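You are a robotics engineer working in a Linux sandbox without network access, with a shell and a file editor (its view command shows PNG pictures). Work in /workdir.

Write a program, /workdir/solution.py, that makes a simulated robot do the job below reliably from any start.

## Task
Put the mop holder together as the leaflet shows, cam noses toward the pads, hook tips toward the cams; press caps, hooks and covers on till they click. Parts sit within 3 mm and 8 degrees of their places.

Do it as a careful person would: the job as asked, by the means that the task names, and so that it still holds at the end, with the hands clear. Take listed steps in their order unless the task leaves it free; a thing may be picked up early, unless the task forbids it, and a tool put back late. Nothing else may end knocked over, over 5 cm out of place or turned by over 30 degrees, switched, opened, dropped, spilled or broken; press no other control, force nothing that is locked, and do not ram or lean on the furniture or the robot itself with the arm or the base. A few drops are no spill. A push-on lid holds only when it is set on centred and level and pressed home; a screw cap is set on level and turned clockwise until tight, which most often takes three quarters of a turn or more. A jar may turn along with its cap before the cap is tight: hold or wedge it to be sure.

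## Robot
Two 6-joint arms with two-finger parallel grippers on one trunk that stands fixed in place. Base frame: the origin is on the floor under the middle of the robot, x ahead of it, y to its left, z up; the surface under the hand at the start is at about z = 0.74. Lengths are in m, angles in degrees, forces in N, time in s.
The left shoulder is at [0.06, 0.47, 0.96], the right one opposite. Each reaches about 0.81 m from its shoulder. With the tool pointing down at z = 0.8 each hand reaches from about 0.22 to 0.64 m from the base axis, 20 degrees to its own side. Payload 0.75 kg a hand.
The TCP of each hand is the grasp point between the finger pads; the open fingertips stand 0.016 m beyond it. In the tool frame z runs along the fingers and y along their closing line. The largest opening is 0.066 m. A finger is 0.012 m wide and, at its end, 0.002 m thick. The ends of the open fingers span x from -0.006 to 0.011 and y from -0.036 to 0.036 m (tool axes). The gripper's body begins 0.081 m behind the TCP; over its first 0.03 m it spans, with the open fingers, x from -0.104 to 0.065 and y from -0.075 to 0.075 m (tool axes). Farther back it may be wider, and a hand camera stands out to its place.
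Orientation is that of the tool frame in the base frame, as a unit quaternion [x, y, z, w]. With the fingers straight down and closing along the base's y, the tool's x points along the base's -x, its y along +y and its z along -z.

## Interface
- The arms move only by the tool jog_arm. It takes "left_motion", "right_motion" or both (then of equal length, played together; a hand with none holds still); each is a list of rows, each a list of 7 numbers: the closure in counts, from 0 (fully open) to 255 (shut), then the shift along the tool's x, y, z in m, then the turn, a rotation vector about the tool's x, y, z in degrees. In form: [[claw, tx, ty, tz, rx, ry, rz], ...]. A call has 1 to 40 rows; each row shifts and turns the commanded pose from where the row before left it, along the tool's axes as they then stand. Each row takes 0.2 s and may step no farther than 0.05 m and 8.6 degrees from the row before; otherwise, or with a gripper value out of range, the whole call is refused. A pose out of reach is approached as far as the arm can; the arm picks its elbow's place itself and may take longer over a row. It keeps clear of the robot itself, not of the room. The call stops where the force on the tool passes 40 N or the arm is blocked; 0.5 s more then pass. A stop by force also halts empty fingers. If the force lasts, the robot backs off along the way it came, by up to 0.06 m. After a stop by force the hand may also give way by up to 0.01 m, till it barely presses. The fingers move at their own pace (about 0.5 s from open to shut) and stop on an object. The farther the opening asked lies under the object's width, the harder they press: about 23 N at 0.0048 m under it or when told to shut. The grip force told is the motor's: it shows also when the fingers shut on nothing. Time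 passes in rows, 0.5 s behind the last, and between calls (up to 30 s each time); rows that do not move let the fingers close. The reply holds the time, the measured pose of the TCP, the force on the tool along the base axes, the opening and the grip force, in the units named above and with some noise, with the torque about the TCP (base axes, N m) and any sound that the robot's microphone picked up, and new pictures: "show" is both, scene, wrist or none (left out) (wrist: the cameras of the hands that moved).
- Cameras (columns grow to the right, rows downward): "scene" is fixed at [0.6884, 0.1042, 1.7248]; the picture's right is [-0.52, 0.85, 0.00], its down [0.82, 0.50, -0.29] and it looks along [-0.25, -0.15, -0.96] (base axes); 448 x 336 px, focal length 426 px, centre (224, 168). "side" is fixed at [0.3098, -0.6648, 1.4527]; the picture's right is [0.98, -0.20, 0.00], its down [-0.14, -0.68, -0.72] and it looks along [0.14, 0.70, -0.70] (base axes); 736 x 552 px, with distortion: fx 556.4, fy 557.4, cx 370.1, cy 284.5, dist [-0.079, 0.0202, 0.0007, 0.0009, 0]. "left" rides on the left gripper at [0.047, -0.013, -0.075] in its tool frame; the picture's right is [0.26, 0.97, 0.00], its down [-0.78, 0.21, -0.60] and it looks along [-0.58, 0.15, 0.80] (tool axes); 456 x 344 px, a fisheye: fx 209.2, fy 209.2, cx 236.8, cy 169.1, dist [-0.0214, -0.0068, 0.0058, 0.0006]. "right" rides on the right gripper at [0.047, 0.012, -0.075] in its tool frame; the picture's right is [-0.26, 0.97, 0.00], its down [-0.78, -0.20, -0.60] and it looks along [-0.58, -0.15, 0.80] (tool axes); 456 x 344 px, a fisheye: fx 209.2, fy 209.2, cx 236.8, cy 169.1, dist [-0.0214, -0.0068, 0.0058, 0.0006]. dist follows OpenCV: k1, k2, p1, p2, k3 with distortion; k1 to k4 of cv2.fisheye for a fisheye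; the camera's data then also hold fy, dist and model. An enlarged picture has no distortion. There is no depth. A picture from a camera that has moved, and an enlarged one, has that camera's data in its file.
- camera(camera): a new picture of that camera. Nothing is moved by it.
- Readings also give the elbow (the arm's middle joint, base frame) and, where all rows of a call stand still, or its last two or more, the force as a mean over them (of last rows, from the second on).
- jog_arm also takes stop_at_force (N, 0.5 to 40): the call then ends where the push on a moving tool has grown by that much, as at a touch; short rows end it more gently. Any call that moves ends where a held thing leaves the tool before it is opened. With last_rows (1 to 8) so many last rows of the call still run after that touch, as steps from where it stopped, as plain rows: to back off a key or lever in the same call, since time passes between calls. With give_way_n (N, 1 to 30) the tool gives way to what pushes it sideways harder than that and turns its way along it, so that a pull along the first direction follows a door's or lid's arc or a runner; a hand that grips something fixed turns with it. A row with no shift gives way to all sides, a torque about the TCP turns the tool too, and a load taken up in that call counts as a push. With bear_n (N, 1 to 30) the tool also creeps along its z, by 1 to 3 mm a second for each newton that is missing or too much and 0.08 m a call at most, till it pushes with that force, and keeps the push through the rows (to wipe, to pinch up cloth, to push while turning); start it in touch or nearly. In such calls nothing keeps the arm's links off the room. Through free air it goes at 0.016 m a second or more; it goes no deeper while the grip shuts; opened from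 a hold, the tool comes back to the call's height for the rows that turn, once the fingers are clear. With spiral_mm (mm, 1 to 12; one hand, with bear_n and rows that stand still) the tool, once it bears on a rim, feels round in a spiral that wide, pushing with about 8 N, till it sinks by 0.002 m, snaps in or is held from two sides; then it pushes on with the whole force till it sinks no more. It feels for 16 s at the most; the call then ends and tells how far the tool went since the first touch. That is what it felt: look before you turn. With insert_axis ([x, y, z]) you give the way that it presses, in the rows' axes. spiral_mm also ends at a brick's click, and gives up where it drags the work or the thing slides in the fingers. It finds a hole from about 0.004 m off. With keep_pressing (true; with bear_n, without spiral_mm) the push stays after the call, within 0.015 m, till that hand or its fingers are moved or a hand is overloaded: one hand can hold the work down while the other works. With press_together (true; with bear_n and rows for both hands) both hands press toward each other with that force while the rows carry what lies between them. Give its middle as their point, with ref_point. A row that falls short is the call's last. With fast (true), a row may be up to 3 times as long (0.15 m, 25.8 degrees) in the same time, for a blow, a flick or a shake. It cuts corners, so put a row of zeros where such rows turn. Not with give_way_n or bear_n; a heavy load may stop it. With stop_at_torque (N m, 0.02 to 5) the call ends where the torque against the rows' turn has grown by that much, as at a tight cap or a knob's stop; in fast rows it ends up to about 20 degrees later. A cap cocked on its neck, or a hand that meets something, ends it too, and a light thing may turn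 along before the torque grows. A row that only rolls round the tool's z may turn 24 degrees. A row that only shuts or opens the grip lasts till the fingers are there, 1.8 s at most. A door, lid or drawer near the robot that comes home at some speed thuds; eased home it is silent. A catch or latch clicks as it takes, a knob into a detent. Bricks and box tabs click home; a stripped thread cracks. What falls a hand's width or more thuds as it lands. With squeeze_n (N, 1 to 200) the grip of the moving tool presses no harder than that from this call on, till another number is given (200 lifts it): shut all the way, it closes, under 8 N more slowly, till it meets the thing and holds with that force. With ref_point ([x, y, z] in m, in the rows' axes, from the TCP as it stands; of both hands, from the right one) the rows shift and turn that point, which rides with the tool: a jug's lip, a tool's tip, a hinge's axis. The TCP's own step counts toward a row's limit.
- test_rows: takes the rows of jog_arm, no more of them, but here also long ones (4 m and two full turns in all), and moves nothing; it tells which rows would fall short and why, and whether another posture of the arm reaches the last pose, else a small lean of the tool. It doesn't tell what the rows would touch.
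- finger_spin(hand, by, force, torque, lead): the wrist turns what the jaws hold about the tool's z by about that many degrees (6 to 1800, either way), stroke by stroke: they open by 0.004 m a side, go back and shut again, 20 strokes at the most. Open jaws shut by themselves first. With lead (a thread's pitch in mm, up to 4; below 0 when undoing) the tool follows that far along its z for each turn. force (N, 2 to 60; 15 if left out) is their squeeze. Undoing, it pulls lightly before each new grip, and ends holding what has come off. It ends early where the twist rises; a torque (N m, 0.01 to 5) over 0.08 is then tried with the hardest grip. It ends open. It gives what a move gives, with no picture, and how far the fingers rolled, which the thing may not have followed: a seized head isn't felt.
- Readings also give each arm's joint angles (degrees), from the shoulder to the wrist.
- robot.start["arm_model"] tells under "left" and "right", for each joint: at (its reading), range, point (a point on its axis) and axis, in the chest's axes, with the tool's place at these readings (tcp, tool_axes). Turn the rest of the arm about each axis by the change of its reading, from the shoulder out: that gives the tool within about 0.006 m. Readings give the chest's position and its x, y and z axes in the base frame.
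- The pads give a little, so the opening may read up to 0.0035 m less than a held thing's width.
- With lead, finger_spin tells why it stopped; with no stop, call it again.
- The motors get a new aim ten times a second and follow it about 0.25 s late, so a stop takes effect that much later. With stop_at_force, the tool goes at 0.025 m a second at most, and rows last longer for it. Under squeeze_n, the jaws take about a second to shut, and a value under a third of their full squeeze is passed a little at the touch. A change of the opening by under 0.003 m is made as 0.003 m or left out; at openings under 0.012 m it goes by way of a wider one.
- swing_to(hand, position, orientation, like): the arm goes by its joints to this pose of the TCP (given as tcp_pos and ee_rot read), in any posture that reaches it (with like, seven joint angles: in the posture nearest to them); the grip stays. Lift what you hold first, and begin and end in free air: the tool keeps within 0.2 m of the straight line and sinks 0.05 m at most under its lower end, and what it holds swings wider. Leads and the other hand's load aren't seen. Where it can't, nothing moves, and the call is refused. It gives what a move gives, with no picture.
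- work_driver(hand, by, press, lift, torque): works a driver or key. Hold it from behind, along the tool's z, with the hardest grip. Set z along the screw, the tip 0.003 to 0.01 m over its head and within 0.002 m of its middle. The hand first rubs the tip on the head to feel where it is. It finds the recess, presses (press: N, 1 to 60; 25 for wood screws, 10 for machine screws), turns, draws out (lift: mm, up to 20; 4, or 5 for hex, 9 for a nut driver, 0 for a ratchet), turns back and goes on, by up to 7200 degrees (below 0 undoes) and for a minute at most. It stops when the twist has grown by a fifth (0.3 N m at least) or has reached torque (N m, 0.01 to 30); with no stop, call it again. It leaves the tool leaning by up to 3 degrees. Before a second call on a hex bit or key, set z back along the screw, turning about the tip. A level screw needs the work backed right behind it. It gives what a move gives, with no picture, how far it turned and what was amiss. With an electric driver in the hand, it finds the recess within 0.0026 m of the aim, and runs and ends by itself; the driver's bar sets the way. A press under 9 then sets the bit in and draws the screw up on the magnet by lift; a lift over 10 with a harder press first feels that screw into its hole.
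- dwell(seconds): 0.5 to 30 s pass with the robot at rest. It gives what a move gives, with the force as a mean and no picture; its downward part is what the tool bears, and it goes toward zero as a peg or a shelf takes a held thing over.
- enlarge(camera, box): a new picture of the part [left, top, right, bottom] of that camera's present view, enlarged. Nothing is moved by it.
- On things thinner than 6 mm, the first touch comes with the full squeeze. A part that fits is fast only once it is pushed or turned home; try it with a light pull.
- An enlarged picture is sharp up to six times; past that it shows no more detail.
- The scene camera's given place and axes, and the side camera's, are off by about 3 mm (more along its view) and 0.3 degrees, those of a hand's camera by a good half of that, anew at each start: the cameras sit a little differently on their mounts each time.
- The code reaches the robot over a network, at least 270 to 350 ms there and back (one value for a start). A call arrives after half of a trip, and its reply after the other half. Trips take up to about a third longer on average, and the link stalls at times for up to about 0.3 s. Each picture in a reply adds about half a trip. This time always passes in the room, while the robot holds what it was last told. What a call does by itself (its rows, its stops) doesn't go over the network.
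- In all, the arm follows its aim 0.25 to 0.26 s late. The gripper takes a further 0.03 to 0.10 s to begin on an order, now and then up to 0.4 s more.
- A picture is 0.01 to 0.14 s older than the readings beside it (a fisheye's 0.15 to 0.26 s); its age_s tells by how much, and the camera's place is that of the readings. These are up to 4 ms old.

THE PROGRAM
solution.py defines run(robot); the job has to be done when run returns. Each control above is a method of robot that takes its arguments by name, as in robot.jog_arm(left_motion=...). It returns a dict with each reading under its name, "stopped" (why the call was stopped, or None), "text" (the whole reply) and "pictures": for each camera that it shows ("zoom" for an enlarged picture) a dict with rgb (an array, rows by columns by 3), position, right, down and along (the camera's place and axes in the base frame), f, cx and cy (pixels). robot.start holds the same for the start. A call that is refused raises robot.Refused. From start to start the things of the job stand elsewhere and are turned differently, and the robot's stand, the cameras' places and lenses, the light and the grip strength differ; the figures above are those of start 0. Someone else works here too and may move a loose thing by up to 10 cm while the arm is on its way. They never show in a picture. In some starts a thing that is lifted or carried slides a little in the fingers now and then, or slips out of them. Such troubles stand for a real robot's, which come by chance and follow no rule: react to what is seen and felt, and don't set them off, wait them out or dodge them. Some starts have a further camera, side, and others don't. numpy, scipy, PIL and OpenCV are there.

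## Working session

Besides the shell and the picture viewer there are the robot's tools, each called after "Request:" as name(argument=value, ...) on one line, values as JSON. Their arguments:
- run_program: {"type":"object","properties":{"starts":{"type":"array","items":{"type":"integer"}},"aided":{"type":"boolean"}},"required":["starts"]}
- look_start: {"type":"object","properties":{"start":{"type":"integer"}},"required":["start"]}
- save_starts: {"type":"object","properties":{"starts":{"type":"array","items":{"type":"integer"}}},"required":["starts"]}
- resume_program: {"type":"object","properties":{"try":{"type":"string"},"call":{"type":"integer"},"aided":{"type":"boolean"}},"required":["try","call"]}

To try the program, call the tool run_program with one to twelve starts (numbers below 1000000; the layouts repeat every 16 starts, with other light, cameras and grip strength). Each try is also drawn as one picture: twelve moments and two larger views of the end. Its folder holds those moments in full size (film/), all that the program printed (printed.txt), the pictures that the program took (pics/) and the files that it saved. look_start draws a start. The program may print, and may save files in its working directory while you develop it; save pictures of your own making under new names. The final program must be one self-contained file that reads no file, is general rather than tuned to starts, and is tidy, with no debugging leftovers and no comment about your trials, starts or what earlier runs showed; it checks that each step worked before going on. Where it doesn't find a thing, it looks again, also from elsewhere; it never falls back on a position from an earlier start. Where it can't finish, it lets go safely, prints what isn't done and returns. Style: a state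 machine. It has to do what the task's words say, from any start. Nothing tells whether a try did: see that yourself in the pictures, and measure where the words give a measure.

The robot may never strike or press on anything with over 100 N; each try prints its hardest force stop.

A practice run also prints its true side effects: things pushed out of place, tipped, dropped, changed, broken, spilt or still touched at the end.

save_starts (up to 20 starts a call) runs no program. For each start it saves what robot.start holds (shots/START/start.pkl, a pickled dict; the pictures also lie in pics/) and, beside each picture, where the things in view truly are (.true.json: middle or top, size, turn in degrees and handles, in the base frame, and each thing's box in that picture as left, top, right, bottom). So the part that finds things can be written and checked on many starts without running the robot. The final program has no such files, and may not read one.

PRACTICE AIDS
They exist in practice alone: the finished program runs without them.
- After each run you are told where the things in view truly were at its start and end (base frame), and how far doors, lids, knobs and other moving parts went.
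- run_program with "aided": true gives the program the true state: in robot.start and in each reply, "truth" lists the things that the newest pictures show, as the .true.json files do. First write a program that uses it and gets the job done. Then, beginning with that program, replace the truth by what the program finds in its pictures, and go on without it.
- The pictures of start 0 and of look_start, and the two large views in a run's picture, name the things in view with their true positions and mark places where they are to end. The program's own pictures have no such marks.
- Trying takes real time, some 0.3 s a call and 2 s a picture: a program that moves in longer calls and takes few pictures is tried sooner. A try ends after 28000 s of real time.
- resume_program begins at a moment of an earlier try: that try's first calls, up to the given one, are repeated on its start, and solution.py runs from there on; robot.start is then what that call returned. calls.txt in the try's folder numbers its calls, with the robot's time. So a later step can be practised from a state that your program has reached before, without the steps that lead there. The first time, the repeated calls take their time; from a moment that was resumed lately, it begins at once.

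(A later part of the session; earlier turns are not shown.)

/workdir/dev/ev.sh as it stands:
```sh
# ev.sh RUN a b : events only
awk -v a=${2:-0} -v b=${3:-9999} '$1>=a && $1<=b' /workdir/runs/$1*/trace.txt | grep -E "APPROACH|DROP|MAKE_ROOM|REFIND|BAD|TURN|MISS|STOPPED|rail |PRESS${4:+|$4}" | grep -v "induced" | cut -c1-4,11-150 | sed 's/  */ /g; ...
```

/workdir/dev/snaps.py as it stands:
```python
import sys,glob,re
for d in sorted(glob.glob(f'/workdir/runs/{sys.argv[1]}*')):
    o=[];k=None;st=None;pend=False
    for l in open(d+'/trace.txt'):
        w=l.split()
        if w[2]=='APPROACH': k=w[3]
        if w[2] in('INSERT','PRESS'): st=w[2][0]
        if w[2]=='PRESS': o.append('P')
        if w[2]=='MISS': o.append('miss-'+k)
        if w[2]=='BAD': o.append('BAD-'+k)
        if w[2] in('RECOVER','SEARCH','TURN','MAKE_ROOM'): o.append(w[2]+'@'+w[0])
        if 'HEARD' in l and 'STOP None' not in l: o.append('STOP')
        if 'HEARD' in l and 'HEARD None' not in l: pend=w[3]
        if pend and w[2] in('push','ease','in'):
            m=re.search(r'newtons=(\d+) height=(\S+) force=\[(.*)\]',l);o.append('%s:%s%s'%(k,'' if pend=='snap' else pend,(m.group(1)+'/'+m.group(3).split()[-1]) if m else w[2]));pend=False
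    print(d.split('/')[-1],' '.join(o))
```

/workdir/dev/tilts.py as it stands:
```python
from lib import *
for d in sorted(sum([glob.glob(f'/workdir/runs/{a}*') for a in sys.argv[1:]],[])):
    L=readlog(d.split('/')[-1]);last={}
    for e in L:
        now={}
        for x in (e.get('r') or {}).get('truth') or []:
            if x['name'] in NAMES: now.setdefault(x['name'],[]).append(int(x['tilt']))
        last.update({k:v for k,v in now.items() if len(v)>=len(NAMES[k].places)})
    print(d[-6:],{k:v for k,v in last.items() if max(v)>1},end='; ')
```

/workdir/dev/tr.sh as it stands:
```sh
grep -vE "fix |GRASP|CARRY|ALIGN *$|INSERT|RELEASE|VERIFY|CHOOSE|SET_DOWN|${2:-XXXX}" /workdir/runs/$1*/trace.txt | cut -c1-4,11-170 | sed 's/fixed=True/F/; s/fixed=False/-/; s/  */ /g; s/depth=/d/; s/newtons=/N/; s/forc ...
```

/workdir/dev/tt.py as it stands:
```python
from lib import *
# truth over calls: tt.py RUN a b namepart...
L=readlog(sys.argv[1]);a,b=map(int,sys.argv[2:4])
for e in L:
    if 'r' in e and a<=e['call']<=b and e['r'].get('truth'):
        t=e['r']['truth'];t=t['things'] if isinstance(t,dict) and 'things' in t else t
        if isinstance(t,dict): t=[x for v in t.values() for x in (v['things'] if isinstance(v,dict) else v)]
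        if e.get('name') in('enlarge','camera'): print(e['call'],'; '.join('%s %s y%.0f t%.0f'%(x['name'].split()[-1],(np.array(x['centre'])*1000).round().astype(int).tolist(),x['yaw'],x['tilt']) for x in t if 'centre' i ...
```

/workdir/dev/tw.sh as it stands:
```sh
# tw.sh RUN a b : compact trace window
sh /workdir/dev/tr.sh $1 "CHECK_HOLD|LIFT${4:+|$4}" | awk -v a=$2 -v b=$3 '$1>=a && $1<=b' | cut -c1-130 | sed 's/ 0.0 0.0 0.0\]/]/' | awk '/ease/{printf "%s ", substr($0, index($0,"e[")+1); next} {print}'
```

Request:
run_program(starts=[80,81,82,84,88,92,104,91,107,120,87,124], aided=true)

```text
start 80: the program ran to its end; ended at 1113 s after 703 calls; force stops 0; side effects: none; picture: runs/023_start80/film.png
truly, at the start (base frame, m): grip cam middle [0.485, 0.183, 0.761], turned -45.0 degrees; grip pad middle [0.59, -0.184, 0.763], turned -173.0 degrees; grip cam middle [0.401, 0.224, 0.761], turned -130.0 degrees; grip pad middle [0.596, -0.283, 0.763], turned 92.0 degrees; grip cam middle [0.467, 0.245, 0.761], turned 149.0 degrees; grip pad middle [0.407, -0.172, 0.763], turned 36.0 degrees; cam cap middle [0.557, 0.243, 0.756], turned -50.0 degrees; cam cap middle [0.62, 0.232, 0.756], turned -45.0 degrees; cam cap middle [0.587, 0.059, 0.756], turned -146.0 degrees; tool hook middle [0.42, -0.235, 0.782], turned -90.0 degrees; tool hook middle [0.42, -0.295, 0.782], turned -90.0 degrees; tool hook middle [0.42, -0.355, 0.782], turned -90.0 degrees; screw cover middle [0.379, 0.32, 0.756], turned 97.0 degrees; screw cover middle [0.369, -0.245, 0.756], turned 12.0 degrees; yellow duster middle [0.485, 0.478, 0.756], its own corners [[0.551, 0.534, 0.741], [0.608, 0.465, 0.741], [0.362, 0.396, 0.741], [0.435, 0.575, 0.741]],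 37% lying open; mop holder work board middle [0.485, -0.055, 0.751], turned -90.0 degrees
truly, at the end (base frame, m): grip cam middle [0.53, -0.142, 0.769], turned -90.0 degrees; grip pad middle [0.528, -0.089, 0.771], turned -90.0 degrees; grip cam middle [0.53, -0.042, 0.769], turned -92.0 degrees; grip pad middle [0.528, -0.189, 0.771], turned 90.0 degrees; grip cam middle [0.53, 0.059, 0.769], turned -91.0 degrees; grip pad middle [0.528, 0.011, 0.771], turned 90.0 degrees; cam cap middle [0.53, -0.136, 0.789], turned -106.0 degrees; cam cap middle [0.53, -0.036, 0.789], turned -48.0 degrees; cam cap middle [0.53, 0.064, 0.789], turned -165.0 degrees; tool hook middle [0.489, -0.136, 0.785], turned -91.0 degrees; tool hook middle [0.489, -0.036, 0.785], turned -90.0 degrees; tool hook middle [0.489, 0.064, 0.785], turned -90.0 degrees; screw cover middle [0.514, 0.111, 0.765], turned 91.0 degrees; screw cover middle [0.514, -0.223, 0.765], turned 90.0 degrees; glass spray bottle middle [0.336, 0.655, 0.816], turned -78.0 degrees; folded blue t-shirt middle [0.43, -0.61, 0.771], turned -89.0 degrees

start 81: the program ran to its end; ended at 1210 s after 775 calls; force stops 0; side effects: none; picture: runs/023_start81/film.png
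truly, at the start (base frame, m): grip cam middle [0.529, 0.347, 0.761], turned -100.0 degrees; grip pad middle [0.574, -0.393, 0.763], turned -84.0 degrees; grip cam middle [0.423, 0.291, 0.761], turned -90.0 degrees; grip pad middle [0.565, -0.302, 0.763], turned 143.0 degrees; grip cam middle [0.635, 0.295, 0.761], turned 94.0 degrees; grip pad middle [0.639, -0.276, 0.763], turned 179.0 degrees; cam cap middle [0.401, 0.19, 0.756], turned 46.0 degrees; cam cap middle [0.585, 0.276, 0.756], turned 12.0 degrees; cam cap middle [0.326, 0.076, 0.756], turned 40.0 degrees; tool hook middle [0.42, -0.235, 0.782], turned -90.0 degrees; tool hook middle [0.42, -0.295, 0.782], turned -90.0 degrees; tool hook middle [0.42, -0.355, 0.782], turned -90.0 degrees; screw cover middle [0.327, 0.181, 0.756], turned 7.0 degrees; screw cover middle [0.303, -0.194, 0.754], turned -23.0 degrees; mop holder work board middle [0.485, -0.055, 0.751], turned -90.0 degrees; holder rail middle [0.515, -0.055, 0.769], turned -90.0 degrees
truly, at the end (base frame, m): grip cam middle [0.532, 0.06, 0.769], turned -88.0 degrees; grip pad middle [0.529, -0.188, 0.771], turned -90.0 degrees; grip cam middle [0.531, -0.04, 0.769], turned -88.0 degrees; grip pad middle [0.529, 0.013, 0.771], turned -90.0 degrees; grip cam middle [0.531, -0.14, 0.769], turned -89.0 degrees; grip pad middle [0.53, -0.087, 0.771], turned -90.0 degrees; cam cap middle [0.531, 0.065, 0.789], turned 61.0 degrees; cam cap middle [0.532, -0.135, 0.789], turned -43.0 degrees; cam cap middle [0.531, -0.035, 0.789], turned 25.0 degrees; tool hook middle [0.49, -0.035, 0.785], turned -90.0 degrees; tool hook middle [0.491, -0.135, 0.785], turned -90.0 degrees; tool hook middle [0.49, 0.065, 0.785], turned -89.0 degrees;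 screw cover middle [0.515, 0.112, 0.765], turned -90.0 degrees; screw cover middle [0.516, -0.222, 0.765], turned 90.0 degrees; glass spray bottle middle [0.336, 0.655, 0.816], turned -78.0 degrees; folded blue t-shirt middle [0.43, -0.61, 0.771], turned -89.0 degrees

start 82: the program ran to its end; ended at 1689 s after 1128 calls; force stops 2, the hardest at 40 N; side effects: none; picture: runs/023_start82/film.png
truly, at the start (base frame, m): grip cam middle [0.494, 0.343, 0.761], turned 153.0 degrees; grip pad middle [0.64, -0.01, 0.763], turned 28.0 degrees; grip cam middle [0.506, 0.184, 0.761], turned -55.0 degrees; grip pad middle [0.381, -0.259, 0.763], turned 55.0 degrees; grip cam middle [0.669, 0.243, 0.761], turned 121.0 degrees; grip pad middle [0.551, -0.29, 0.763], turned 95.0 degrees; cam cap middle [0.592, 0.21, 0.756], turned -29.0 degrees; cam cap middle [0.608, 0.357, 0.756], turned 41.0 degrees; cam cap middle [0.441, 0.305, 0.756], turned -122.0 degrees; tool hook middle [0.47, -0.235, 0.782], turned -90.0 degrees; tool hook middle [0.47, -0.295, 0.782], turned -90.0 degrees; tool hook middle [0.47, -0.355, 0.782], turned -90.0 degrees; screw cover middle [0.689, 0.18, 0.756], turned 78.0 degrees; screw cover middle [0.439, -0.126, 0.756], turned 119.0 degrees; mop holder work board middle [0.535, -0.055, 0.751], turned -90.0 degrees; holder rail middle [0.565, -0.055, 0.769], turned -90.0 degrees
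truly, at the end (base frame, m): grip cam middle [0.581, -0.14, 0.769], turned -89.0 degrees; grip pad middle [0.579, 0.012, 0.771], turned 90.0 degrees; grip cam middle [0.581, -0.04, 0.769], turned -88.0 degrees; grip pad middle [0.58, -0.187, 0.771], turned 90.0 degrees; grip cam middle [0.581, 0.06, 0.769], turned -90.0 degrees; grip pad middle [0.579, -0.087, 0.771], turned 89.0 degrees; cam cap middle [0.581, 0.066, 0.789], turned -55.0 degrees; cam cap middle [0.581, -0.134, 0.789], turned -71.0 degrees; cam cap middle [0.581, -0.034, 0.789], turned 169.0 degrees; tool hook middle [0.54, 0.065, 0.785], turned -89.0 degrees; tool hook middle [0.54, -0.035, 0.785], turned -90.0 degrees; tool hook middle [0.54, -0.135, 0.785], turned -91.0 degrees; screw cover middle [0.566, -0.222, 0.765], turned 90.0 degrees; screw cover middle [0.565, 0.112, 0.765], turned 89.0 degrees; glass spray bottle middle [0.386, 0.655, 0.816], turned -78.0 degrees; folded blue t-shirt middle [0.48, -0.61, 0.771], turned -89.0 degrees

start 84: the program ran to its end; ended at 1451 s after 914 calls; force stops 0; side effects: none; picture: runs/023_start84/film.png
truly, at the start (base frame, m): grip cam middle [0.6, 0.213, 0.761], turned -171.0 degrees; grip pad middle [0.534, -0.356, 0.763], turned -126.0 degrees; grip cam middle [0.519, 0.333, 0.761], turned -101.0 degrees; grip pad middle [0.421, -0.372, 0.763], turned 167.0 degrees; grip cam middle [0.452, 0.289, 0.761], turned 34.0 degrees; grip pad middle [0.462, -0.16, 0.763], turned -173.0 degrees; cam cap middle [0.675, 0.272, 0.756], turned -2.0 degrees; cam cap middle [0.658, 0.32, 0.756], turned -176.0 degrees; cam cap middle [0.643, 0.171, 0.756], turned -101.0 degrees; tool hook middle [0.47, -0.235, 0.782],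 turned -90.0 degrees; tool hook middle [0.47, -0.295, 0.782], turned -90.0 degrees; tool hook middle [0.47, -0.355, 0.782], turned -90.0 degrees; screw cover middle [0.358, 0.043, 0.756], turned 126.0 degrees; screw cover middle [0.455, -0.111, 0.756], turned 95.0 degrees; mop holder work board middle [0.535, -0.055, 0.751], turned -90.0 degrees; holder rail middle [0.565, -0.055, 0.769], turned -90.0 degrees
truly, at the end (base frame, m): grip cam middle [0.581, -0.14, 0.769], turned -90.0 degrees; grip pad middle [0.579, -0.187, 0.771], turned 90.0 degrees; grip cam middle [0.581, 0.06, 0.769], turned -91.0 degrees; grip pad middle [0.579, 0.012, 0.771], turned 90.0 degrees; grip cam middle [0.581, -0.04, 0.769], turned -90.0 degrees; grip pad middle [0.579, -0.087, 0.771], turned 90.0 degrees; cam cap middle [0.581, -0.135, 0.789], turned -41.0 degrees; cam cap middle [0.581, -0.035, 0.789], turned 112.0 degrees; cam cap middle [0.581, 0.065, 0.789], turned -100.0 degrees; tool hook middle [0.54, 0.065, 0.785], turned -89.0 degrees; tool hook middle [0.54, -0.035, 0.785], turned -89.0 degrees; tool hook middle [0.54, -0.135, 0.785], turned -91.0 degrees; screw cover middle [0.565, 0.112, 0.765], turned -90.0 degrees; screw cover middle [0.565, -0.222, 0.765], turned 90.0 degrees; glass spray bottle middle [0.386, 0.655, 0.816], turned -78.0 degrees; folded blue t-shirt middle [0.48, -0.61, 0.771], turned -89.0 degrees

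start 88: the program ran to its end; ended at 1296 s after 869 calls; force stops 0; side effects: none; picture: runs/023_start88/film.png
truly, at the start (base frame, m): grip cam middle [0.519, 0.303, 0.761], turned 48.0 degrees; grip pad middle [0.588, -0.079, 0.763], turned 28.0 degrees; grip cam middle [0.64, 0.25, 0.761], turned 30.0 degrees; grip pad middle [0.29, -0.235, 0.751], turned 137.0 degrees; grip cam middle [0.591, 0.182, 0.761], turned -51.0 degrees; grip pad middle [0.348, -0.347, 0.763], turned 43.0 degrees; cam cap middle [0.627, 0.326, 0.756], turned 83.0 degrees; cam cap middle [0.529, 0.225, 0.756], turned -21.0 degrees; cam cap middle [0.333, 0.038, 0.756], turned -97.0 degrees; tool hook middle [0.42, -0.235, 0.782], turned -90.0 degrees; tool hook middle [0.42, -0.295, 0.782], turned -90.0 degrees; tool hook middle [0.42, -0.355, 0.782], turned -90.0 degrees; screw cover middle [0.479, 0.179, 0.756], turned -71.0 degrees; screw cover middle [0.331, -0.096, 0.756], turned 155.0 degrees; mop holder work board middle [0.485, -0.055, 0.751], turned -90.0 degrees; holder rail middle [0.515, -0.055, 0.769], turned -90.0 degrees
truly, at the end (base frame, m): grip cam middle [0.53, -0.04, 0.769], turned -94.0 degrees; grip pad middle [0.528, -0.188, 0.771], turned 90.0 degrees; grip cam middle [0.53, 0.06, 0.769], turned -90.0 degrees; grip pad middle [0.528, 0.013, 0.771], turned 90.0 degrees; grip cam middle [0.531, -0.14, 0.769], turned -90.0 degrees; grip pad middle [0.529, -0.088, 0.771], turned 90.0 degrees; cam cap middle [0.53, 0.065, 0.789], turned -26.0 degrees; cam cap middle [0.531, -0.135, 0.789], turned -79.0 degrees; cam cap middle [0.53, -0.035, 0.789], turned -111.0 degrees; tool hook middle [0.489, -0.035, 0.785], turned -90.0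 degrees; tool hook middle [0.49, -0.135, 0.785], turned -90.0 degrees; tool hook middle [0.489, 0.065, 0.785], turned -90.0 degrees; screw cover middle [0.514, 0.112, 0.765], turned -89.0 degrees; screw cover middle [0.515, -0.222, 0.765], turned -90.0 degrees; glass spray bottle middle [0.336, 0.655, 0.816], turned -78.0 degrees; folded blue t-shirt middle [0.43, -0.61, 0.771], turned -89.0 degrees

start 92: the program ran to its end; ended at 1036 s after 670 calls; force stops 0; side effects: none; picture: runs/023_start92/film.png
truly, at the start (base frame, m): grip cam middle [0.563, 0.238, 0.761], turned 75.0 degrees; grip pad middle [0.408, -0.518, 0.763], turned -110.0 degrees; grip cam middle [0.44, 0.22, 0.761], turned 152.0 degrees; grip pad middle [0.546, -0.265, 0.763], turned -23.0 degrees; grip cam middle [0.541, 0.151, 0.761], turned -21.0 degrees; grip pad middle [0.421, -0.394, 0.763], turned 68.0 degrees; cam cap middle [0.35, 0.287, 0.756], turned 144.0 degrees; cam cap middle [0.417, 0.16, 0.756], turned -45.0 degrees; cam cap middle [0.27, 0.092, 0.756], turned 129.0 degrees; tool hook middle [0.37, -0.285, 0.782], turned -90.0 degrees; tool hook middle [0.37, -0.345, 0.782], turned -90.0 degrees; tool hook middle [0.37, -0.405, 0.782], turned -90.0 degrees; screw cover middle [0.314, 0.214, 0.756], turned 58.0 degrees; screw cover middle [0.578, -0.052, 0.756], turned -15.0 degrees; yellow duster middle [0.435, 0.428, 0.756], its own corners [[0.501, 0.485, 0.741], [0.558, 0.415, 0.741], [0.312, 0.346, 0.741], [0.385, 0.525, 0.741]], 37% lying open; mop holder work board middle [0.435, -0.105, 0.751], turned -90.0 degrees
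truly, at the end (base frame, m): grip cam middle [0.48, 0.009, 0.769], turned -89.0 degrees; grip pad middle [0.478, -0.238, 0.771], turned -90.0 degrees; grip cam middle [0.48, -0.092, 0.769], turned -91.0 degrees; grip pad middle [0.478, -0.039, 0.771], turned 90.0 degrees; grip cam middle [0.48, -0.191, 0.769], turned -90.0 degrees; grip pad middle [0.478, -0.139, 0.771], turned 90.0 degrees; cam cap middle [0.48, -0.086, 0.789], turned 27.0 degrees; cam cap middle [0.48, 0.014, 0.789], turned -31.0 degrees; cam cap middle [0.481, -0.186, 0.789], turned 74.0 degrees; tool hook middle [0.439, 0.014, 0.785], turned -91.0 degrees; tool hook middle [0.439, -0.086, 0.785], turned -90.0 degrees; tool hook middle [0.44, -0.186, 0.785], turned -90.0 degrees; screw cover middle [0.464, 0.061, 0.765], turned 90.0 degrees; screw cover middle [0.465, -0.273, 0.765], turned -91.0 degrees; glass spray bottle middle [0.286, 0.605, 0.816], turned -78.0 degrees; folded blue t-shirt middle [0.38, -0.66, 0.771], turned -89.0 degrees

start 104: the program ran to its end; ended at 557 s after 317 calls; force stops 0; side effects: none; picture: runs/023_start104/film.png
truly, at the start (base frame, m): grip cam middle [0.519, 0.303, 0.761], turned 48.0 degrees; grip pad middle [0.588, -0.079, 0.763], turned 28.0 degrees; grip cam middle [0.64, 0.25, 0.761], turned 30.0 degrees; grip pad middle [0.29, -0.235, 0.751], turned 137.0 degrees; grip cam middle [0.591, 0.182, 0.761], turned -51.0 degrees; grip pad middle [0.348, -0.347, 0.763], turned 43.0 degrees; cam cap middle [0.627, 0.326, 0.756], turned 83.0 degrees; cam cap middle [0.529, 0.225, 0.756], turned -21.0 degrees; cam cap middle [0.333, 0.038, 0.756], turned -97.0 degrees; tool hook middle [0.42, -0.235, 0.782], turned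 -90.0 degrees; tool hook middle [0.42, -0.295, 0.782], turned -90.0 degrees; tool hook middle [0.42, -0.355, 0.782], turned -90.0 degrees; screw cover middle [0.479, 0.179, 0.756], turned -71.0 degrees; screw cover middle [0.331, -0.096, 0.756], turned 155.0 degrees; mop holder work board middle [0.485, -0.055, 0.751], turned -90.0 degrees; holder rail middle [0.515, -0.055, 0.769], turned -90.0 degrees
truly, at the end (base frame, m): grip cam middle [0.531, -0.041, 0.769], turned -90.0 degrees; grip pad middle [0.529, -0.188, 0.771], turned 90.0 degrees; grip cam middle [0.53, 0.059, 0.769], turned -90.0 degrees; grip pad middle [0.289, -0.235, 0.751], turned 133.0 degrees; grip cam middle [0.531, -0.141, 0.769], turned -90.0 degrees; grip pad middle [0.528, 0.011, 0.771], turned 90.0 degrees; cam cap middle [0.627, 0.326, 0.756], turned 83.0 degrees; cam cap middle [0.529, 0.225, 0.756], turned -21.0 degrees; cam cap middle [0.333, 0.038, 0.756], turned -97.0 degrees; tool hook middle [0.42, -0.235, 0.782], turned -90.0 degrees; tool hook middle [0.42, -0.295, 0.782], turned -90.0 degrees; tool hook middle [0.42, -0.355, 0.782], turned -90.0 degrees; screw cover middle [0.479, 0.179, 0.756], turned -71.0 degrees; screw cover middle [0.331, -0.096, 0.756], turned 155.0 degrees; glass spray bottle middle [0.336, 0.655, 0.816], turned -78.0 degrees; folded blue t-shirt middle [0.43, -0.61, 0.771], turned -89.0 degrees
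Not done: the pad at [0.535, -0.084] isn't in place.
Not done: the cap at [0.537, 0.069] isn't in place.
Not done: the cap at [0.537, -0.031] isn't in place.
Not done: the cap at [0.537, -0.131] isn't in place.
Not done: the hook at [0.491, 0.07] isn't in place.
Not done: the hook at [0.491, -0.03] isn't in place.
Not done: the hook at [0.491, -0.13] isn't in place.
Not done: the cover at [0.521, 0.116] isn't in place.
Not done: the cover at [0.52, -0.218] isn't in place.

start 91: the program ran to its end; ended at 1146 s after 721 calls; force stops 0; side effects: none; picture: runs/023_start91/film.png
truly, at the start (base frame, m): grip cam middle [0.407, 0.308, 0.761], turned -90.0 degrees; grip pad middle [0.615, -0.233, 0.763], turned -106.0 degrees; grip cam middle [0.626, 0.251, 0.761], turned -131.0 degrees; grip pad middle [0.613, -0.398, 0.763], turned -14.0 degrees; grip cam middle [0.45, 0.24, 0.761], turned 56.0 degrees; grip pad middle [0.283, -0.17, 0.746], turned 153.0 degrees; cam cap middle [0.521, 0.239, 0.756], turned -19.0 degrees; cam cap middle [0.634, 0.184, 0.756], turned -19.0 degrees; cam cap middle [0.618, 0.125, 0.756], turned 34.0 degrees; tool hook middle [0.42, -0.235, 0.782], turned -90.0 degrees; tool hook middle [0.42, -0.295, 0.782], turned -90.0 degrees; tool hook middle [0.42, -0.355, 0.782], turned -90.0 degrees; screw cover middle [0.324, 0.088, 0.756], turned -67.0 degrees; screw cover middle [0.359, 0.0, 0.756], turned -25.0 degrees; mop holder work board middle [0.485, -0.055, 0.751], turned -90.0 degrees; holder rail middle [0.515, -0.055, 0.769], turned -90.0 degrees
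truly, at the end (base frame, m): grip cam middle [0.531, -0.142, 0.769], turned -89.0 degrees; grip pad middle [0.53, 0.012, 0.771], turned -90.0 degrees; grip cam middle [0.532, 0.059, 0.769], turned -91.0 degrees; grip pad middle [0.529, -0.088, 0.771], turned 90.0 degrees; grip cam middle [0.531, -0.041, 0.769], turned -92.0 degrees; grip pad middle [0.528, -0.189, 0.771], turned -90.0 degrees; cam cap middle [0.531, -0.136, 0.789], turned -72.0 degrees; cam cap middle [0.531, -0.036, 0.789], turned -27.0 degrees; cam cap middle [0.532, 0.064, 0.789], turned 20.0 degrees; tool hook middle [0.49, -0.036, 0.785], turned -91.0 degrees; tool hook middle [0.49, -0.136, 0.785], turned -91.0 degrees; tool hook middle [0.491, 0.065, 0.785], turned -90.0 degrees; screw cover middle [0.516, 0.111, 0.765], turned -90.0 degrees; screw cover middle [0.514, -0.223, 0.765], turned 90.0 degrees; glass spray bottle middle [0.336, 0.655, 0.816], turned -78.0 degrees; folded blue t-shirt middle [0.43, -0.61, 0.771], turned -89.0 degrees

start 107: the program ran to its end; ended at 1156 s after 755 calls; force stops 0; side effects: none; picture: runs/023_start107/film.png
truly, at the start (base frame, m): grip cam middle [0.407, 0.309, 0.761], turned -90.0 degrees; grip pad middle [0.615, -0.233, 0.763], turned -106.0 degrees; grip cam middle [0.626, 0.251, 0.761], turned -131.0 degrees; grip pad middle [0.613, -0.398, 0.763], turned -14.0 degrees; grip cam middle [0.45, 0.24, 0.761], turned 56.0 degrees; grip pad middle [0.283, -0.17, 0.746], turned 153.0 degrees; cam cap middle [0.521, 0.239, 0.756], turned -19.0 degrees; cam cap middle [0.634, 0.184, 0.756], turned -19.0 degrees; cam cap middle [0.618, 0.125, 0.756], turned 34.0 degrees; tool hook middle [0.42, -0.235, 0.782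], turned -90.0 degrees; tool hook middle [0.42, -0.295, 0.782], turned -90.0 degrees; tool hook middle [0.42, -0.355, 0.782], turned -90.0 degrees; screw cover middle [0.324, 0.088, 0.756], turned -67.0 degrees; screw cover middle [0.359, 0.0, 0.756], turned -25.0 degrees; glass spray bottle middle [0.336, 0.655, 0.816], turned -78.0 degrees; pink sponge middle [0.332, 0.76, 0.77], turned -94.0 degrees
truly, at the end (base frame, m): grip cam middle [0.531, -0.141, 0.769], turned -90.0 degrees; grip pad middle [0.529, 0.012, 0.771], turned -90.0 degrees; grip cam middle [0.531, 0.06, 0.769], turned -90.0 degrees; grip pad middle [0.53, -0.088, 0.771], turned 90.0 degrees; grip cam middle [0.531, -0.04, 0.769], turned -90.0 degrees; grip pad middle [0.529, -0.188, 0.771], turned -90.0 degrees; cam cap middle [0.531, -0.135, 0.789], turned -65.0 degrees; cam cap middle [0.532, 0.065, 0.789], turned -33.0 degrees; cam cap middle [0.532, -0.035, 0.789], turned 31.0 degrees; tool hook middle [0.491, -0.035, 0.785], turned -90.0 degrees; tool hook middle [0.49, -0.135, 0.785], turned -90.0 degrees; tool hook middle [0.491, 0.065, 0.785], turned -90.0 degrees; screw cover middle [0.516, 0.112, 0.765], turned -90.0 degrees; screw cover middle [0.515, -0.222, 0.765], turned 90.0 degrees; glass spray bottle middle [0.336, 0.655, 0.816], turned -78.0 degrees; folded blue t-shirt middle [0.43, -0.61, 0.771], turned -89.0 degrees

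start 120: the program ran to its end; ended at 1222 s after 766 calls; force stops 0; side effects: none; picture: runs/023_start120/film.png
truly, at the start (base frame, m): grip cam middle [0.519, 0.303, 0.761], turned 48.0 degrees; grip pad middle [0.588, -0.079, 0.763], turned 28.0 degrees; grip cam middle [0.64, 0.25, 0.761], turned 30.0 degrees; grip pad middle [0.29, -0.235, 0.751], turned 137.0 degrees; grip cam middle [0.591, 0.182, 0.761], turned -51.0 degrees; grip pad middle [0.348, -0.347, 0.763], turned 43.0 degrees; cam cap middle [0.627, 0.326, 0.756], turned 83.0 degrees; cam cap middle [0.529, 0.225, 0.756], turned -21.0 degrees; cam cap middle [0.333, 0.038, 0.756], turned -97.0 degrees; tool hook middle [0.42, -0.235, 0.782], turned -90.0 degrees; tool hook middle [0.42, -0.295, 0.782], turned -90.0 degrees; tool hook middle [0.42, -0.355, 0.782], turned -90.0 degrees; screw cover middle [0.479, 0.179, 0.756], turned -71.0 degrees; screw cover middle [0.331, -0.096, 0.756], turned 155.0 degrees; mop holder work board middle [0.485, -0.055, 0.751], turned -90.0 degrees; holder rail middle [0.515, -0.055, 0.769], turned -90.0 degrees
truly, at the end (base frame, m): grip cam middle [0.531, -0.042, 0.769], turned -93.0 degrees; grip pad middle [0.528, -0.189, 0.771], turned 90.0 degrees; grip cam middle [0.531, 0.059, 0.769], turned -89.0 degrees; grip pad middle [0.528, -0.089, 0.771], turned -90.0 degrees; grip cam middle [0.53, -0.141, 0.769], turned -89.0 degrees; grip pad middle [0.529, 0.011, 0.771], turned 90.0 degrees; cam cap middle [0.531, 0.064, 0.789], turned 68.0 degrees; cam cap middle [0.531, -0.136, 0.789], turned -73.0 degrees; cam cap middle [0.531, -0.036, 0.789], turned -112.0 degrees; tool hook middle [0.49, -0.036, 0.785], turned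 -91.0 degrees; tool hook middle [0.49, -0.136, 0.785], turned -91.0 degrees; tool hook middle [0.49, 0.064, 0.785], turned -90.0 degrees; screw cover middle [0.515, 0.111, 0.765], turned -90.0 degrees; screw cover middle [0.514, -0.223, 0.765], turned -90.0 degrees; glass spray bottle middle [0.336, 0.655, 0.816], turned -78.0 degrees; folded blue t-shirt middle [0.43, -0.61, 0.771], turned -89.0 degrees

start 87: the program ran to its end; ended at 1494 s after 1028 calls; force stops 0; side effects: none; picture: runs/023_start87/film.png
truly, at the start (base frame, m): grip cam middle [0.414, 0.318, 0.761], turned -76.0 degrees; grip pad middle [0.342, 0.036, 0.763], turned 174.0 degrees; grip cam middle [0.545, 0.28, 0.761], turned 105.0 degrees; grip pad middle [0.378, -0.331, 0.763], turned 94.0 degrees; grip cam middle [0.476, 0.391, 0.761], turned 140.0 degrees; grip pad middle [0.594, -0.284, 0.763], turned 108.0 degrees; cam cap middle [0.597, 0.338, 0.756], turned 24.0 degrees; cam cap middle [0.482, 0.451, 0.756], turned 117.0 degrees; cam cap middle [0.603, 0.15, 0.756], turned -8.0 degrees; tool hook middle [0.42, -0.135, 0.782], turned -90.0 degrees; tool hook middle [0.42, -0.195, 0.782], turned -90.0 degrees; tool hook middle [0.42, -0.255, 0.782], turned -90.0 degrees; screw cover middle [0.634, 0.219, 0.756], turned 138.0 degrees; screw cover middle [0.304, -0.173, 0.755], turned 38.0 degrees; holder rail middle [0.515, 0.045, 0.769], turned -90.0 degrees; mop holder work board middle [0.485, 0.045, 0.751], turned -90.0 degrees
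truly, at the end (base frame, m): grip cam middle [0.532, 0.158, 0.769], turned -92.0 degrees; grip pad middle [0.53, 0.011, 0.771], turned 90.0 degrees; grip cam middle [0.532, 0.058, 0.769], turned -94.0 degrees; grip pad middle [0.53, 0.111, 0.771], turned -90.0 degrees; grip cam middle [0.532, -0.042, 0.769], turned -90.0 degrees; grip pad middle [0.53, -0.089, 0.771], turned 90.0 degrees; cam cap middle [0.532, 0.064, 0.789], turned -16.0 degrees; cam cap middle [0.532, -0.036, 0.789], turned -5.0 degrees; cam cap middle [0.532, 0.164, 0.789], turned -39.0 degrees; tool hook middle [0.491, 0.164, 0.785], turned -90.0 degrees; tool hook middle [0.491, -0.036, 0.785], turned -90.0 degrees; tool hook middle [0.491, 0.064, 0.785], turned -90.0 degrees; screw cover middle [0.516, 0.211, 0.765], turned 90.0 degrees; screw cover middle [0.516, -0.123, 0.765], turned 90.0 degrees; folded blue t-shirt middle [0.43, -0.51, 0.771], turned -89.0 degrees; folded blue t-shirt middle [0.44, -0.506, 0.75], turned -91.0 degrees

start 124: the program ran to its end; ended at 1109 s after 701 calls; force stops 0; side effects: none; picture: runs/023_start124/film.png
truly, at the start (base frame, m): grip cam middle [0.563, 0.237, 0.761], turned 75.0 degrees; grip pad middle [0.408, -0.518, 0.763], turned -110.0 degrees; grip cam middle [0.44, 0.22, 0.761], turned 152.0 degrees; grip pad middle [0.546, -0.265, 0.763], turned -23.0 degrees; grip cam middle [0.541, 0.151, 0.761], turned -21.0 degrees; grip pad middle [0.421, -0.394, 0.763], turned 68.0 degrees; cam cap middle [0.35, 0.287, 0.756], turned 144.0 degrees; cam cap middle [0.417, 0.16, 0.756], turned -45.0 degrees; cam cap middle [0.27, 0.092, 0.756], turned 129.0 degrees; tool hook middle [0.37, -0.285, 0.782], turned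 -90.0 degrees; tool hook middle [0.37, -0.345, 0.782], turned -90.0 degrees; tool hook middle [0.37, -0.405, 0.782], turned -90.0 degrees; screw cover middle [0.314, 0.214, 0.756], turned 58.0 degrees; screw cover middle [0.578, -0.052, 0.756], turned -15.0 degrees; mop holder work board middle [0.435, -0.105, 0.751], turned -90.0 degrees; holder rail middle [0.465, -0.105, 0.769], turned -90.0 degrees
truly, at the end (base frame, m): grip cam middle [0.48, -0.092, 0.769], turned -91.0 degrees; grip pad middle [0.478, -0.239, 0.771], turned -90.0 degrees; grip cam middle [0.482, 0.009, 0.769], turned -70.0 degrees; grip pad middle [0.478, -0.039, 0.771], turned 90.0 degrees; grip cam middle [0.48, -0.192, 0.769], turned -91.0 degrees; grip pad middle [0.478, -0.139, 0.771], turned 90.0 degrees; cam cap middle [0.48, -0.086, 0.789], turned 27.0 degrees; cam cap middle [0.48, 0.014, 0.789], turned -76.0 degrees; cam cap middle [0.48, -0.186, 0.789], turned 38.0 degrees; tool hook middle [0.439, 0.014, 0.785], turned -90.0 degrees; tool hook middle [0.439, -0.086, 0.785], turned -90.0 degrees; tool hook middle [0.439, -0.186, 0.785], turned -90.0 degrees; screw cover middle [0.464, 0.061, 0.765], turned 90.0 degrees; screw cover middle [0.464, -0.273, 0.765], turned -90.0 degrees; glass spray bottle middle [0.286, 0.605, 0.816], turned -78.0 degrees; folded blue t-shirt middle [0.38, -0.66, 0.771], turned -89.0 degrees
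```

```bash
cd /workdir/dev && python3 snaps.py 023 | cut -c1-330; python3 tilts.py 023_start{88,91,107,120}; sh ev.sh 023_start104; sh ev.sh 023_start124; grep -E "review kind=cam|INSPECT" ../runs/023_start124/trace.txt | cut -c1-100
```

```text
023_start104 RECOVER@119 SEARCH@123 BAD-pad MAKE_ROOM@288 SEARCH@288 SEARCH@304 MAKE_ROOM@311 SEARCH@311
023_start107 miss-cam miss-cam RECOVER@148 SEARCH@152 miss-cam miss-cam cap:14/18.1 cap:14/16.9 cap:14/20.2 hook:19/22.3 hook:14/19.2 hook:14/16.6 cover:9/15.5 cover:9/15.8
023_start120 miss-cam MAKE_ROOM@289 SEARCH@292 cap:4/11.5 cap:14/19.9 RECOVER@484 SEARCH@488 cap:14/18.4 hook:14/18.5 hook:4/11.9 hook:9/15.2 P cover:14/20.8 P cover:19/24.0
023_start124 RECOVER@118 SEARCH@122 MAKE_ROOM@186 cap:9/12.7 cap:4/15.1 cap:19/21.9 hook:14/20.3 hook:19/22.9 hook:14/21.5 P cover:9/16.4 P cover:14/18.7 BAD-cover
023_start80 cap:9/15.6 cap:19/20.7 cap:19/19.3 hook:19/24.6 hook:9/14.9 hook:14/17.8 P cover:14/21.4 cover:9/15.5
023_start81 miss-pad BAD-pad TURN@379 cap:14/17.4 cap:19/24.9 cap:9/20.1 hook:14/19.5 hook:14/20.0 hook:14/20.4 P cover:9/14.2 P cover:14/20.3
023_start82 BAD-pad STOP RECOVER@325 BAD-pad BAD-pad STOP RECOVER@430 BAD-pad miss-pad miss-pad BAD-pad TURN@564 miss-pad BAD-pad cap:14/23.5 cap:9/15.2 MAKE_ROOM@810 SEARCH@810 cap:19/22.2 hook:14/19.5 hook:9/17.3 hook:19/22.2 cover:9/10.3 cover:4/9.3
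023_start84 miss-pad BAD-pad miss-pad BAD-pad BAD-pad TURN@473 RECOVER@473 RECOVER@523 SEARCH@527 cap:14/18.8 cap:14/22.4 cap:19/20.8 hook:9/15.7 hook:9/16.3 hook:14/19.8 cover:9/15.5 cover:4/10.2
023_start87 miss-cam BAD-cam TURN@174 miss-pad miss-pad miss-pad miss-pad miss-pad miss-pad BAD-pad BAD-pad TURN@451 SEARCH@463 MAKE_ROOM@467 MAKE_ROOM@470 miss-cap miss-cap miss-cap miss-cap miss-cap miss-cap cap:9/16.6 cap:14/16.2 cap:9/15.6 hook:9/16.5 hook:14/15.4 hook:14/16.8 P cover:14/18.5 P cover:4/27.4
023_start88 miss-cam miss-cam miss-cam miss-cam miss-cam BAD-cam MAKE_ROOM@336 MAKE_ROOM@339 SEARCH@345 cap:4/13.3 cap:14/19.4 cap:9/17.8 miss-hook miss-hook miss-hook miss-hook miss-hook hook:14/19.4 hook:9/14.0 hook:9/13.8 P cover:14/19.4 cover:9/16.8
023_start91 miss-cam P cap:19/24.8 cap:14/19.5 cap:9/18.4 hook:14/17.8 hook:9/13.5 hook:9/11.9 cover:9/16.2 cover:9/13.8
023_start92 cap:9/14.7 cap:4/11.8 cap:9/14.8 hook:14/19.1 hook:14/18.3 hook:9/10.5 P cover:4/9.0 P cover:9/16.6
art107 {}; art120 {}; tart88 {}; tart91 {}; | 40 A cam [-358 4 11] -> -20 left c11.6 w28 tilt 40>40| 77 A cam [-237 77 12] -> 80 S left c10.4 w28 tilt 10>10| 104 A cam [ -40 -130 12] -> 80 right c5.2 w28 tilt 5>5| 123 A cam [-17 -83 12] -> 80 right c5.3 w28 tilt 5>5| 159 A cam [-305 125 12] -> -120 left c6.9 w28 tilt 25>25| 200 A pad [ 292 -167 14] -> -67 right c13.2 w12 tilt -40>-40| 237 BAD SEAT | 237 A pad [-67 14 23] -> -67 left c10.3 w12 tilt -31>-35| 243 A pad [24 73 14] -> 133 right c8.3 w36 tilt 25>25| 282 A pad [ 179 -225 4] -> 33 S right c20.3 w36 tilt 9>-10| 285 A pad [ 182 -225 4] -> 33 right c5.9 w36 tilt 15>15| 288 MAKE_ROOM | 292 A pad [ 178 -225 4] -> 33 S right c21.7 w36 tilt 11>-10| 295 A pad [ 181 -226 1] -> 33 right c6.9 w36 tilt -6>30| 298 A pad [ 181 -227 2] -> 33 S right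 c21.3 w36 tilt -0>0| 301 A pad [ 180 -227 2] -> 33 right c16.7 w36 tilt 37>-35| 308 A pad [ 178 -225 4] -> 33 S right c21.8 w36 tilt 11>-10| 311 MAKE_ROOM 
| 40 A cam [-256 77 12] -> 80 S left c10.2 w28 tilt -0>0| 65 A cam [-110 -110 12] -> 80 right c5.1 w28 tilt 0>0| 104 A cam [-324 -24 12] -> -20 S left c10.2 w28 tilt 0>0| 122 A cam [-342 101 12] -> -20 S left c10.3 w28 tilt 0>0| 147 A cam [-110 -110 12] -> -20 right c5.1 w28 tilt 0>0| 186 MAKE_ROOM | 186 A cam [-239 9 12] -> -120 S left c1.5 w23 tilt -11>-11| 192 A cam [-244 -1 12] -> -120 left c6.7 w28 tilt 15>15| 227 A pad [159 81 14] -> -67 right c5.4 w36 tilt 10>10| 265 A pad [413 -57 14] -> 133 right c5.4 w36 tilt -10>-10| 298 A pad [289 -44 14] -> 33 right c5.8 w12 tilt -10>-10| 341 A cap [-266 -47 8] -> -120 left c5.6 w21 tilt 15>15| 376 A cap [-197 -195 7] -> 80 right c5.4 w21 tilt 10>10| 414 A cap [-392 -115 7] -> -20 left c9.3 w21 tilt 35>35| 463 A hook [181 -96 35] -> -120 right c6.1 w12 tilt 15>15| 499 A hook [240 -93 32] -> -20 right c5.1 w12 tilt -0>0| 536 A hook [300 -96 36] -> 80 right c5.1 w12 tilt -0>0| 572 A cover [-53 113 7] -> 167 right c10.8 w25 tilt -20>-20| 609 PRESS | 626 A cover [-319 -151 6] -> -167 left c6.5 w58 tilt 10>10| 664 PRESS | 686 BAD SEAT | 692 A cam [-115 18 21] -> -120 left c16.1 w28 tilt 50>50
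 104  170s     review kind=cam o0.98 s1.00 v0.90 misfit=[0.7 0.6 0.2 0.0] rival=-0.02
 186  298s     review kind=cam o0.98 s0.98 v0.91 misfit=[0.6 0.5 0.3 0.7] rival=-0.01
 227  367s     review kind=cam o0.98 s0.98 v0.88 misfit=[0.5 0.4 0.3 0.6] rival=-0.00
 331  521s INSPECT 
 335  526s     review kind=cam o0.95 s1.00 v0.91 misfit=[0.4 0.3 0.4 0.3] rival=-0.00
 341  542s     review kind=cam o0.95 s1.00 v0.91 misfit=[0.2 0.2 0.3 0.6] rival=0.00
 341  542s     review kind=cam o0.96 s1.00 v0.90 misfit=[0.1 0.2 0.3 1.2] rival=-0.01
 454  719s INSPECT 
 457  724s     review kind=cam o0.89 s0.94 v0.74 misfit=[0.2 0.2 0.5 0.2] rival=0.02
 457  724s     review kind=cam o0.88 s0.92 v0.73 misfit=[0.1 0.1 0.3 1.0] rival=0.01
 463  740s     review kind=cam o0.86 s0.91 v0.75 misfit=[0.4 0.3 0.5 0.0] rival=0.02
 682 1062s INSPECT 
 686 1067s     review kind=cam o0.80 s0.81 v0.50 misfit=[0.4 0.5 0.3 16.7] rival=0.00
 686 1067s     review kind=cam o0.78 s0.94 v0.47 misfit=[0.2 0.4 0.2 1.4] rival=-0.09
 692 1083s     review kind=cam o0.81 s0.91 v0.47 misfit=[0.3 0.2 0.4 0.8] rival=-0.01
```

```bash
cd /workdir/dev && python3 snaps.py 020 | sed -E 's/ (cap|hook|cover):[^ ]*//g' | cut -c1-200; sh tw.sh 023_start124 686 720; python3 tt.py 023_start124 454 700 cam | head -40
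```

```text
020_start41 miss-cam BAD-pad RECOVER@455 SEARCH@459 P
020_start42 BAD-pad P P
020_start51 miss-cam miss-cam miss-cam miss-cam BAD-pad BAD-pad TURN@395 P
020_start53 miss-cam BAD-pad miss-cap miss-cap P
020_start54 miss-pad miss-pad miss-pad miss-pad miss-pad BAD-cap BAD-cap TURN@464 TURN@484
020_start55 SEARCH@43 miss-cam miss-cam MAKE_ROOM@288 SEARCH@288
020_start57 BAD-pad miss-hook P
020_start58 miss-cam miss-cam BAD-pad P P
020_start59 miss-cam miss-cam miss-cam miss-cam miss-cam miss-cam miss-cam miss-cam
020_start61 miss-cam miss-cap miss-cap
020_start62 BAD-cam TURN@116 BAD-pad BAD-pad P P
020_start63 P P
 686 review kind=cam o0.80 s0.81 v0.50 misfit=[0.4 0.5 0.3 16.7] rival=0.00
 686 BAD SEAT 
 686 review kind=cam o0.78 s0.94 v0.47 misfit=[0.2 0.4 0.2 1.4] rival=09
 686 review kind=pad o0.73 s0.94 v0.91 misfit=[0.3 0.1 0.7 0.6] rival=00
 692 review kind=cam o0.81 s0.91 v0.47 misfit=[0.3 0.2 0.4 0.8] rival=01
 692 review kind=pad o0.86 s0.88 v0.88 misfit=[0.2 0.2 0.3 0.3] rival=02
 692 review kind=pad o0.75 s0.96 v0.88 misfit=[0.1 0.1 0.3 0.3] rival=00
 692 APPROACH cam at [-115 18 21.] -> -120 left c16.1 w28 tilt 50>50 q[ 34 60 60 55 58 -108.]
 698 saw parts=[('cam', -116, 16, 21)]
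 698 NEXT_STEP 
454 cam [480, -92, 769] y-91 t0; cam [480, 9, 769] y-90 t0; cam [480, -192, 769] y-90 t0; cap [480, -86, 789] y27 t0; cap [480, 14, 789] y-76 t0; cap [480, -186, 789] y38 t0
457 cam [480, -92, 769] y-91 t0; cam [480, 9, 769] y-90 t0; cam [480, -192, 769] y-90 t0; cap [480, -86, 789] y27 t0; cap [480, 14, 789] y-76 t0; cap [480, -186, 789] y38 t0
463 cam [480, -92, 769] y-91 t0; cam [480, 9, 769] y-90 t0; cam [480, -192, 769] y-90 t0; cap [480, -86, 789] y27 t0; cap [480, 14, 789] y-76 t0; cap [480, -186, 789] y38 t0
466 cam [480, -92, 769] y-91 t0; cam [480, 9, 769] y-90 t0; cam [480, -192, 769] y-90 t0; cap [480, -86, 789] y27 t0; cap [480, 14, 789] y-76 t0; cap [480, -186, 789] y38 t0
476 cam [480, -92, 769] y-91 t0; cam [480, 9, 769] y-90 t0; cam [480, -192, 769] y-90 t0; cap [480, -86, 789] y27 t0; cap [480, 14, 789] y-76 t0; cap [480, -186, 789] y38 t0
480 cam [480, -92, 769] y-91 t0; cam [480, 9, 769] y-90 t0; cam [480, -192, 769] y-90 t0; cap [480, -86, 789] y27 t0; cap [480, 14, 789] y-76 t0; cap [480, -186, 789] y38 t0
483 cam [480, -92, 769] y-91 t0; cam [480, 9, 769] y-90 t0; cam [480, -192, 769] y-90 t0; cap [480, -86, 789] y27 t0; cap [480, 14, 789] y-76 t0; cap [480, -186, 789] y38 t0
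499 cam [480, -92, 769] y-91 t0; cam [480, 9, 769] y-90 t0; cam [480, -192, 769] y-90 t0; cap [480, -86, 789] y27 t0; cap [480, 14, 789] y-76 t0; cap [480, -186, 789] y38 t0
502 cam [480, -92, 769] y-91 t0; cam [480, 9, 769] y-90 t0; cam [480, -192, 769] y-90 t0; cap [480, -86, 789] y27 t0; cap [480, 14, 789] y-76 t0; cap [480, -186, 789] y38 t0
512 cam [480, -92, 769] y-91 t0; cam [480, 9, 769] y-90 t0; cam [480, -192, 769] y-90 t0; cap [480, -86, 789] y27 t0; cap [480, 14, 789] y-76 t0; cap [480, -186, 789] y38 t0
516 cam [480, -92, 769] y-91 t0; cam [480, 9, 769] y-90 t0; cam [480, -192, 769] y-90 t0; cap [480, -86, 789] y27 t0; cap [480, 14, 789] y-76 t0; cap [480, -186, 789] y38 t0
519 cam [480, -92, 769] y-91 t0; cam [480, 9, 769] y-90 t0; cam [480, -192, 769] y-90 t0; cap [480, -86, 789] y27 t0; cap [480, 14, 789] y-76 t0; cap [480, -186, 789] y38 t0
536 cam [480, -92, 769] y-91 t0; cam [480, 9, 769] y-90 t0; cam [480, -192, 769] y-90 t0; cap [480, -86, 789] y27 t0; cap [480, 14, 789] y-76 t0; cap [480, -186, 789] y38 t0
539 cam [480, -92, 769] y-91 t0; cam [480, 9, 769] y-90 t0; cam [480, -192, 769] y-90 t0; cap [480, -86, 789] y27 t0; cap [480, 14, 789] y-76 t0; cap [480, -186, 789] y38 t0
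549 cam [480, -92, 769] y-91 t0; cam [480, 9, 769] y-90 t0; cam [480, -192, 769] y-90 t0; cap [480, -86, 789] y27 t0; cap [480, 14, 789] y-76 t0; cap [480, -186, 789] y38 t0
553 cam [480, -92, 769] y-91 t0; cam [480, 9, 769] y-90 t0; cam [480, -192, 769] y-90 t0; cap [480, -86, 789] y27 t0; cap [480, 14, 789] y-76 t0; cap [480, -186, 789] y38 t0
556 cam [480, -92, 769] y-91 t0; cam [480, 9, 769] y-90 t0; cam [480, -192, 769] y-90 t0; cap [480, -86, 789] y27 t0; cap [480, 14, 789] y-76 t0; cap [480, -186, 789] y38 t0
572 cam [480, -92, 769] y-91 t0; cam [480, 9, 769] y-90 t0; cam [480, -192, 769] y-90 t0; cap [480, -86, 789] y27 t0; cap [480, 14, 789] y-76 t0; cap [480, -186, 789] y38 t0
575 cam [480, -92, 769] y-91 t0; cam [480, 9, 769] y-90 t0; cam [480, -192, 769] y-90 t0; cap [480, -86, 789] y27 t0; cap [480, 14, 789] y-76 t0; cap [480, -186, 789] y38 t0
586 cam [480, -92, 769] y-91 t0; cam [480, 9, 769] y-90 t0; cam [480, -192, 769] y-90 t0; cap [480, -86, 789] y27 t0; cap [480, 14, 789] y-76 t0; cap [480, -186, 789] y38 t0
591 cam [480, -92, 769] y-91 t0; cam [480, 9, 769] y-90 t0; cam [480, -192, 769] y-90 t0; cap [480, -86, 789] y27 t0; cap [480, 14, 789] y-76 t0; cap [480, -186, 789] y38 t0
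594 cam [480, -92, 769] y-91 t0; cam [480, 9, 769] y-90 t0; cam [480, -192, 769] y-90 t0; cap [480, -86, 789] y27 t0; cap [480, 14, 789] y-76 t0; cap [480, -186, 789] y38 t0
609 cam [480, -92, 769] y-91 t0; cam [480, 9, 769] y-90 t0; cam [480, -192, 769] y-90 t0; cap [480, -86, 789] y27 t0; cap [480, 14, 789] y-76 t0; cap [480, -186, 789] y38 t0
612 cam [480, -92, 769] y-91 t0; cam [480, 9, 769] y-90 t0; cam [480, -192, 769] y-90 t0; cap [480, -86, 789] y27 t0; cap [480, 14, 789] y-76 t0; cap [480, -186, 789] y38 t0
626 cam [480, -92, 769] y-91 t0; cam [480, 9, 769] y-90 t0; cam [480, -192, 769] y-90 t0; cap [480, -86, 789] y27 t0; cap [480, 14, 789] y-76 t0; cap [480, -186, 789] y38 t0
632 cam [480, -92, 769] y-91 t0; cam [480, 9, 769] y-90 t0; cam [480, -192, 769] y-90 t0; cap [480, -86, 789] y27 t0; cap [480, 14, 789] y-76 t0; cap [480, -186, 789] y38 t0
642 cam [480, -92, 769] y-91 t0; cam [480, 9, 769] y-90 t0; cam [480, -192, 769] y-90 t0; cap [480, -86, 789] y27 t0; cap [480, 14, 789] y-76 t0; cap [480, -186, 789] y38 t0
646 cam [480, -92, 769] y-91 t0; cam [480, 9, 769] y-90 t0; cam [480, -192, 769] y-90 t0; cap [480, -86, 789] y27 t0; cap [480, 14, 789] y-76 t0; cap [480, -186, 789] y38 t0
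649 cam [480, -92, 769] y-91 t0; cam [480, 9, 769] y-90 t0; cam [480, -192, 769] y-90 t0; cap [480, -86, 789] y27 t0; cap [480, 14, 789] y-76 t0; cap [480, -186, 789] y38 t0
664 cam [480, -92, 769] y-91 t0; cam [480, 9, 769] y-90 t0; cam [480, -192, 769] y-90 t0; cap [480, -86, 789] y27 t0; cap [480, 14, 789] y-76 t0; cap [480, -186, 789] y38 t0
667 cam [480, -92, 769] y-91 t0; cam [480, 9, 769] y-90 t0; cam [480, -192, 769] y-90 t0; cap [480, -86, 789] y27 t0; cap [480, 14, 789] y-76 t0; cap [480, -186, 789] y38 t0
682 cam [480, -92, 769] y-91 t0; cam [482, 9, 769] y-70 t0; cam [480, -192, 769] y-91 t0; cap [480, -86, 789] y27 t0; cap [480, 14, 789] y-76 t0; cap [480, -186, 789] y38 t0
686 cam [480, -92, 769] y-91 t0; cam [482, 9, 769] y-70 t0; cam [480, -192, 769] y-91 t0; cap [480, -86, 789] y27 t0; cap [480, 14, 789] y-76 t0; cap [480, -186, 789] y38 t0
692 cam [480, -92, 769] y-91 t0; cam [482, 9, 769] y-70 t0; cam [480, -192, 769] y-91 t0; cap [480, -86, 789] y27 t0; cap [480, 14, 789] y-76 t0; cap [480, -186, 789] y38 t0
698 cam [480, -92, 769] y-91 t0; cam [482, 9, 769] y-70 t0; cam [480, -192, 769] y-91 t0; cap [480, -86, 789] y27 t0; cap [480, 14, 789] y-76 t0; cap [480, -186, 789] y38 t0
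```

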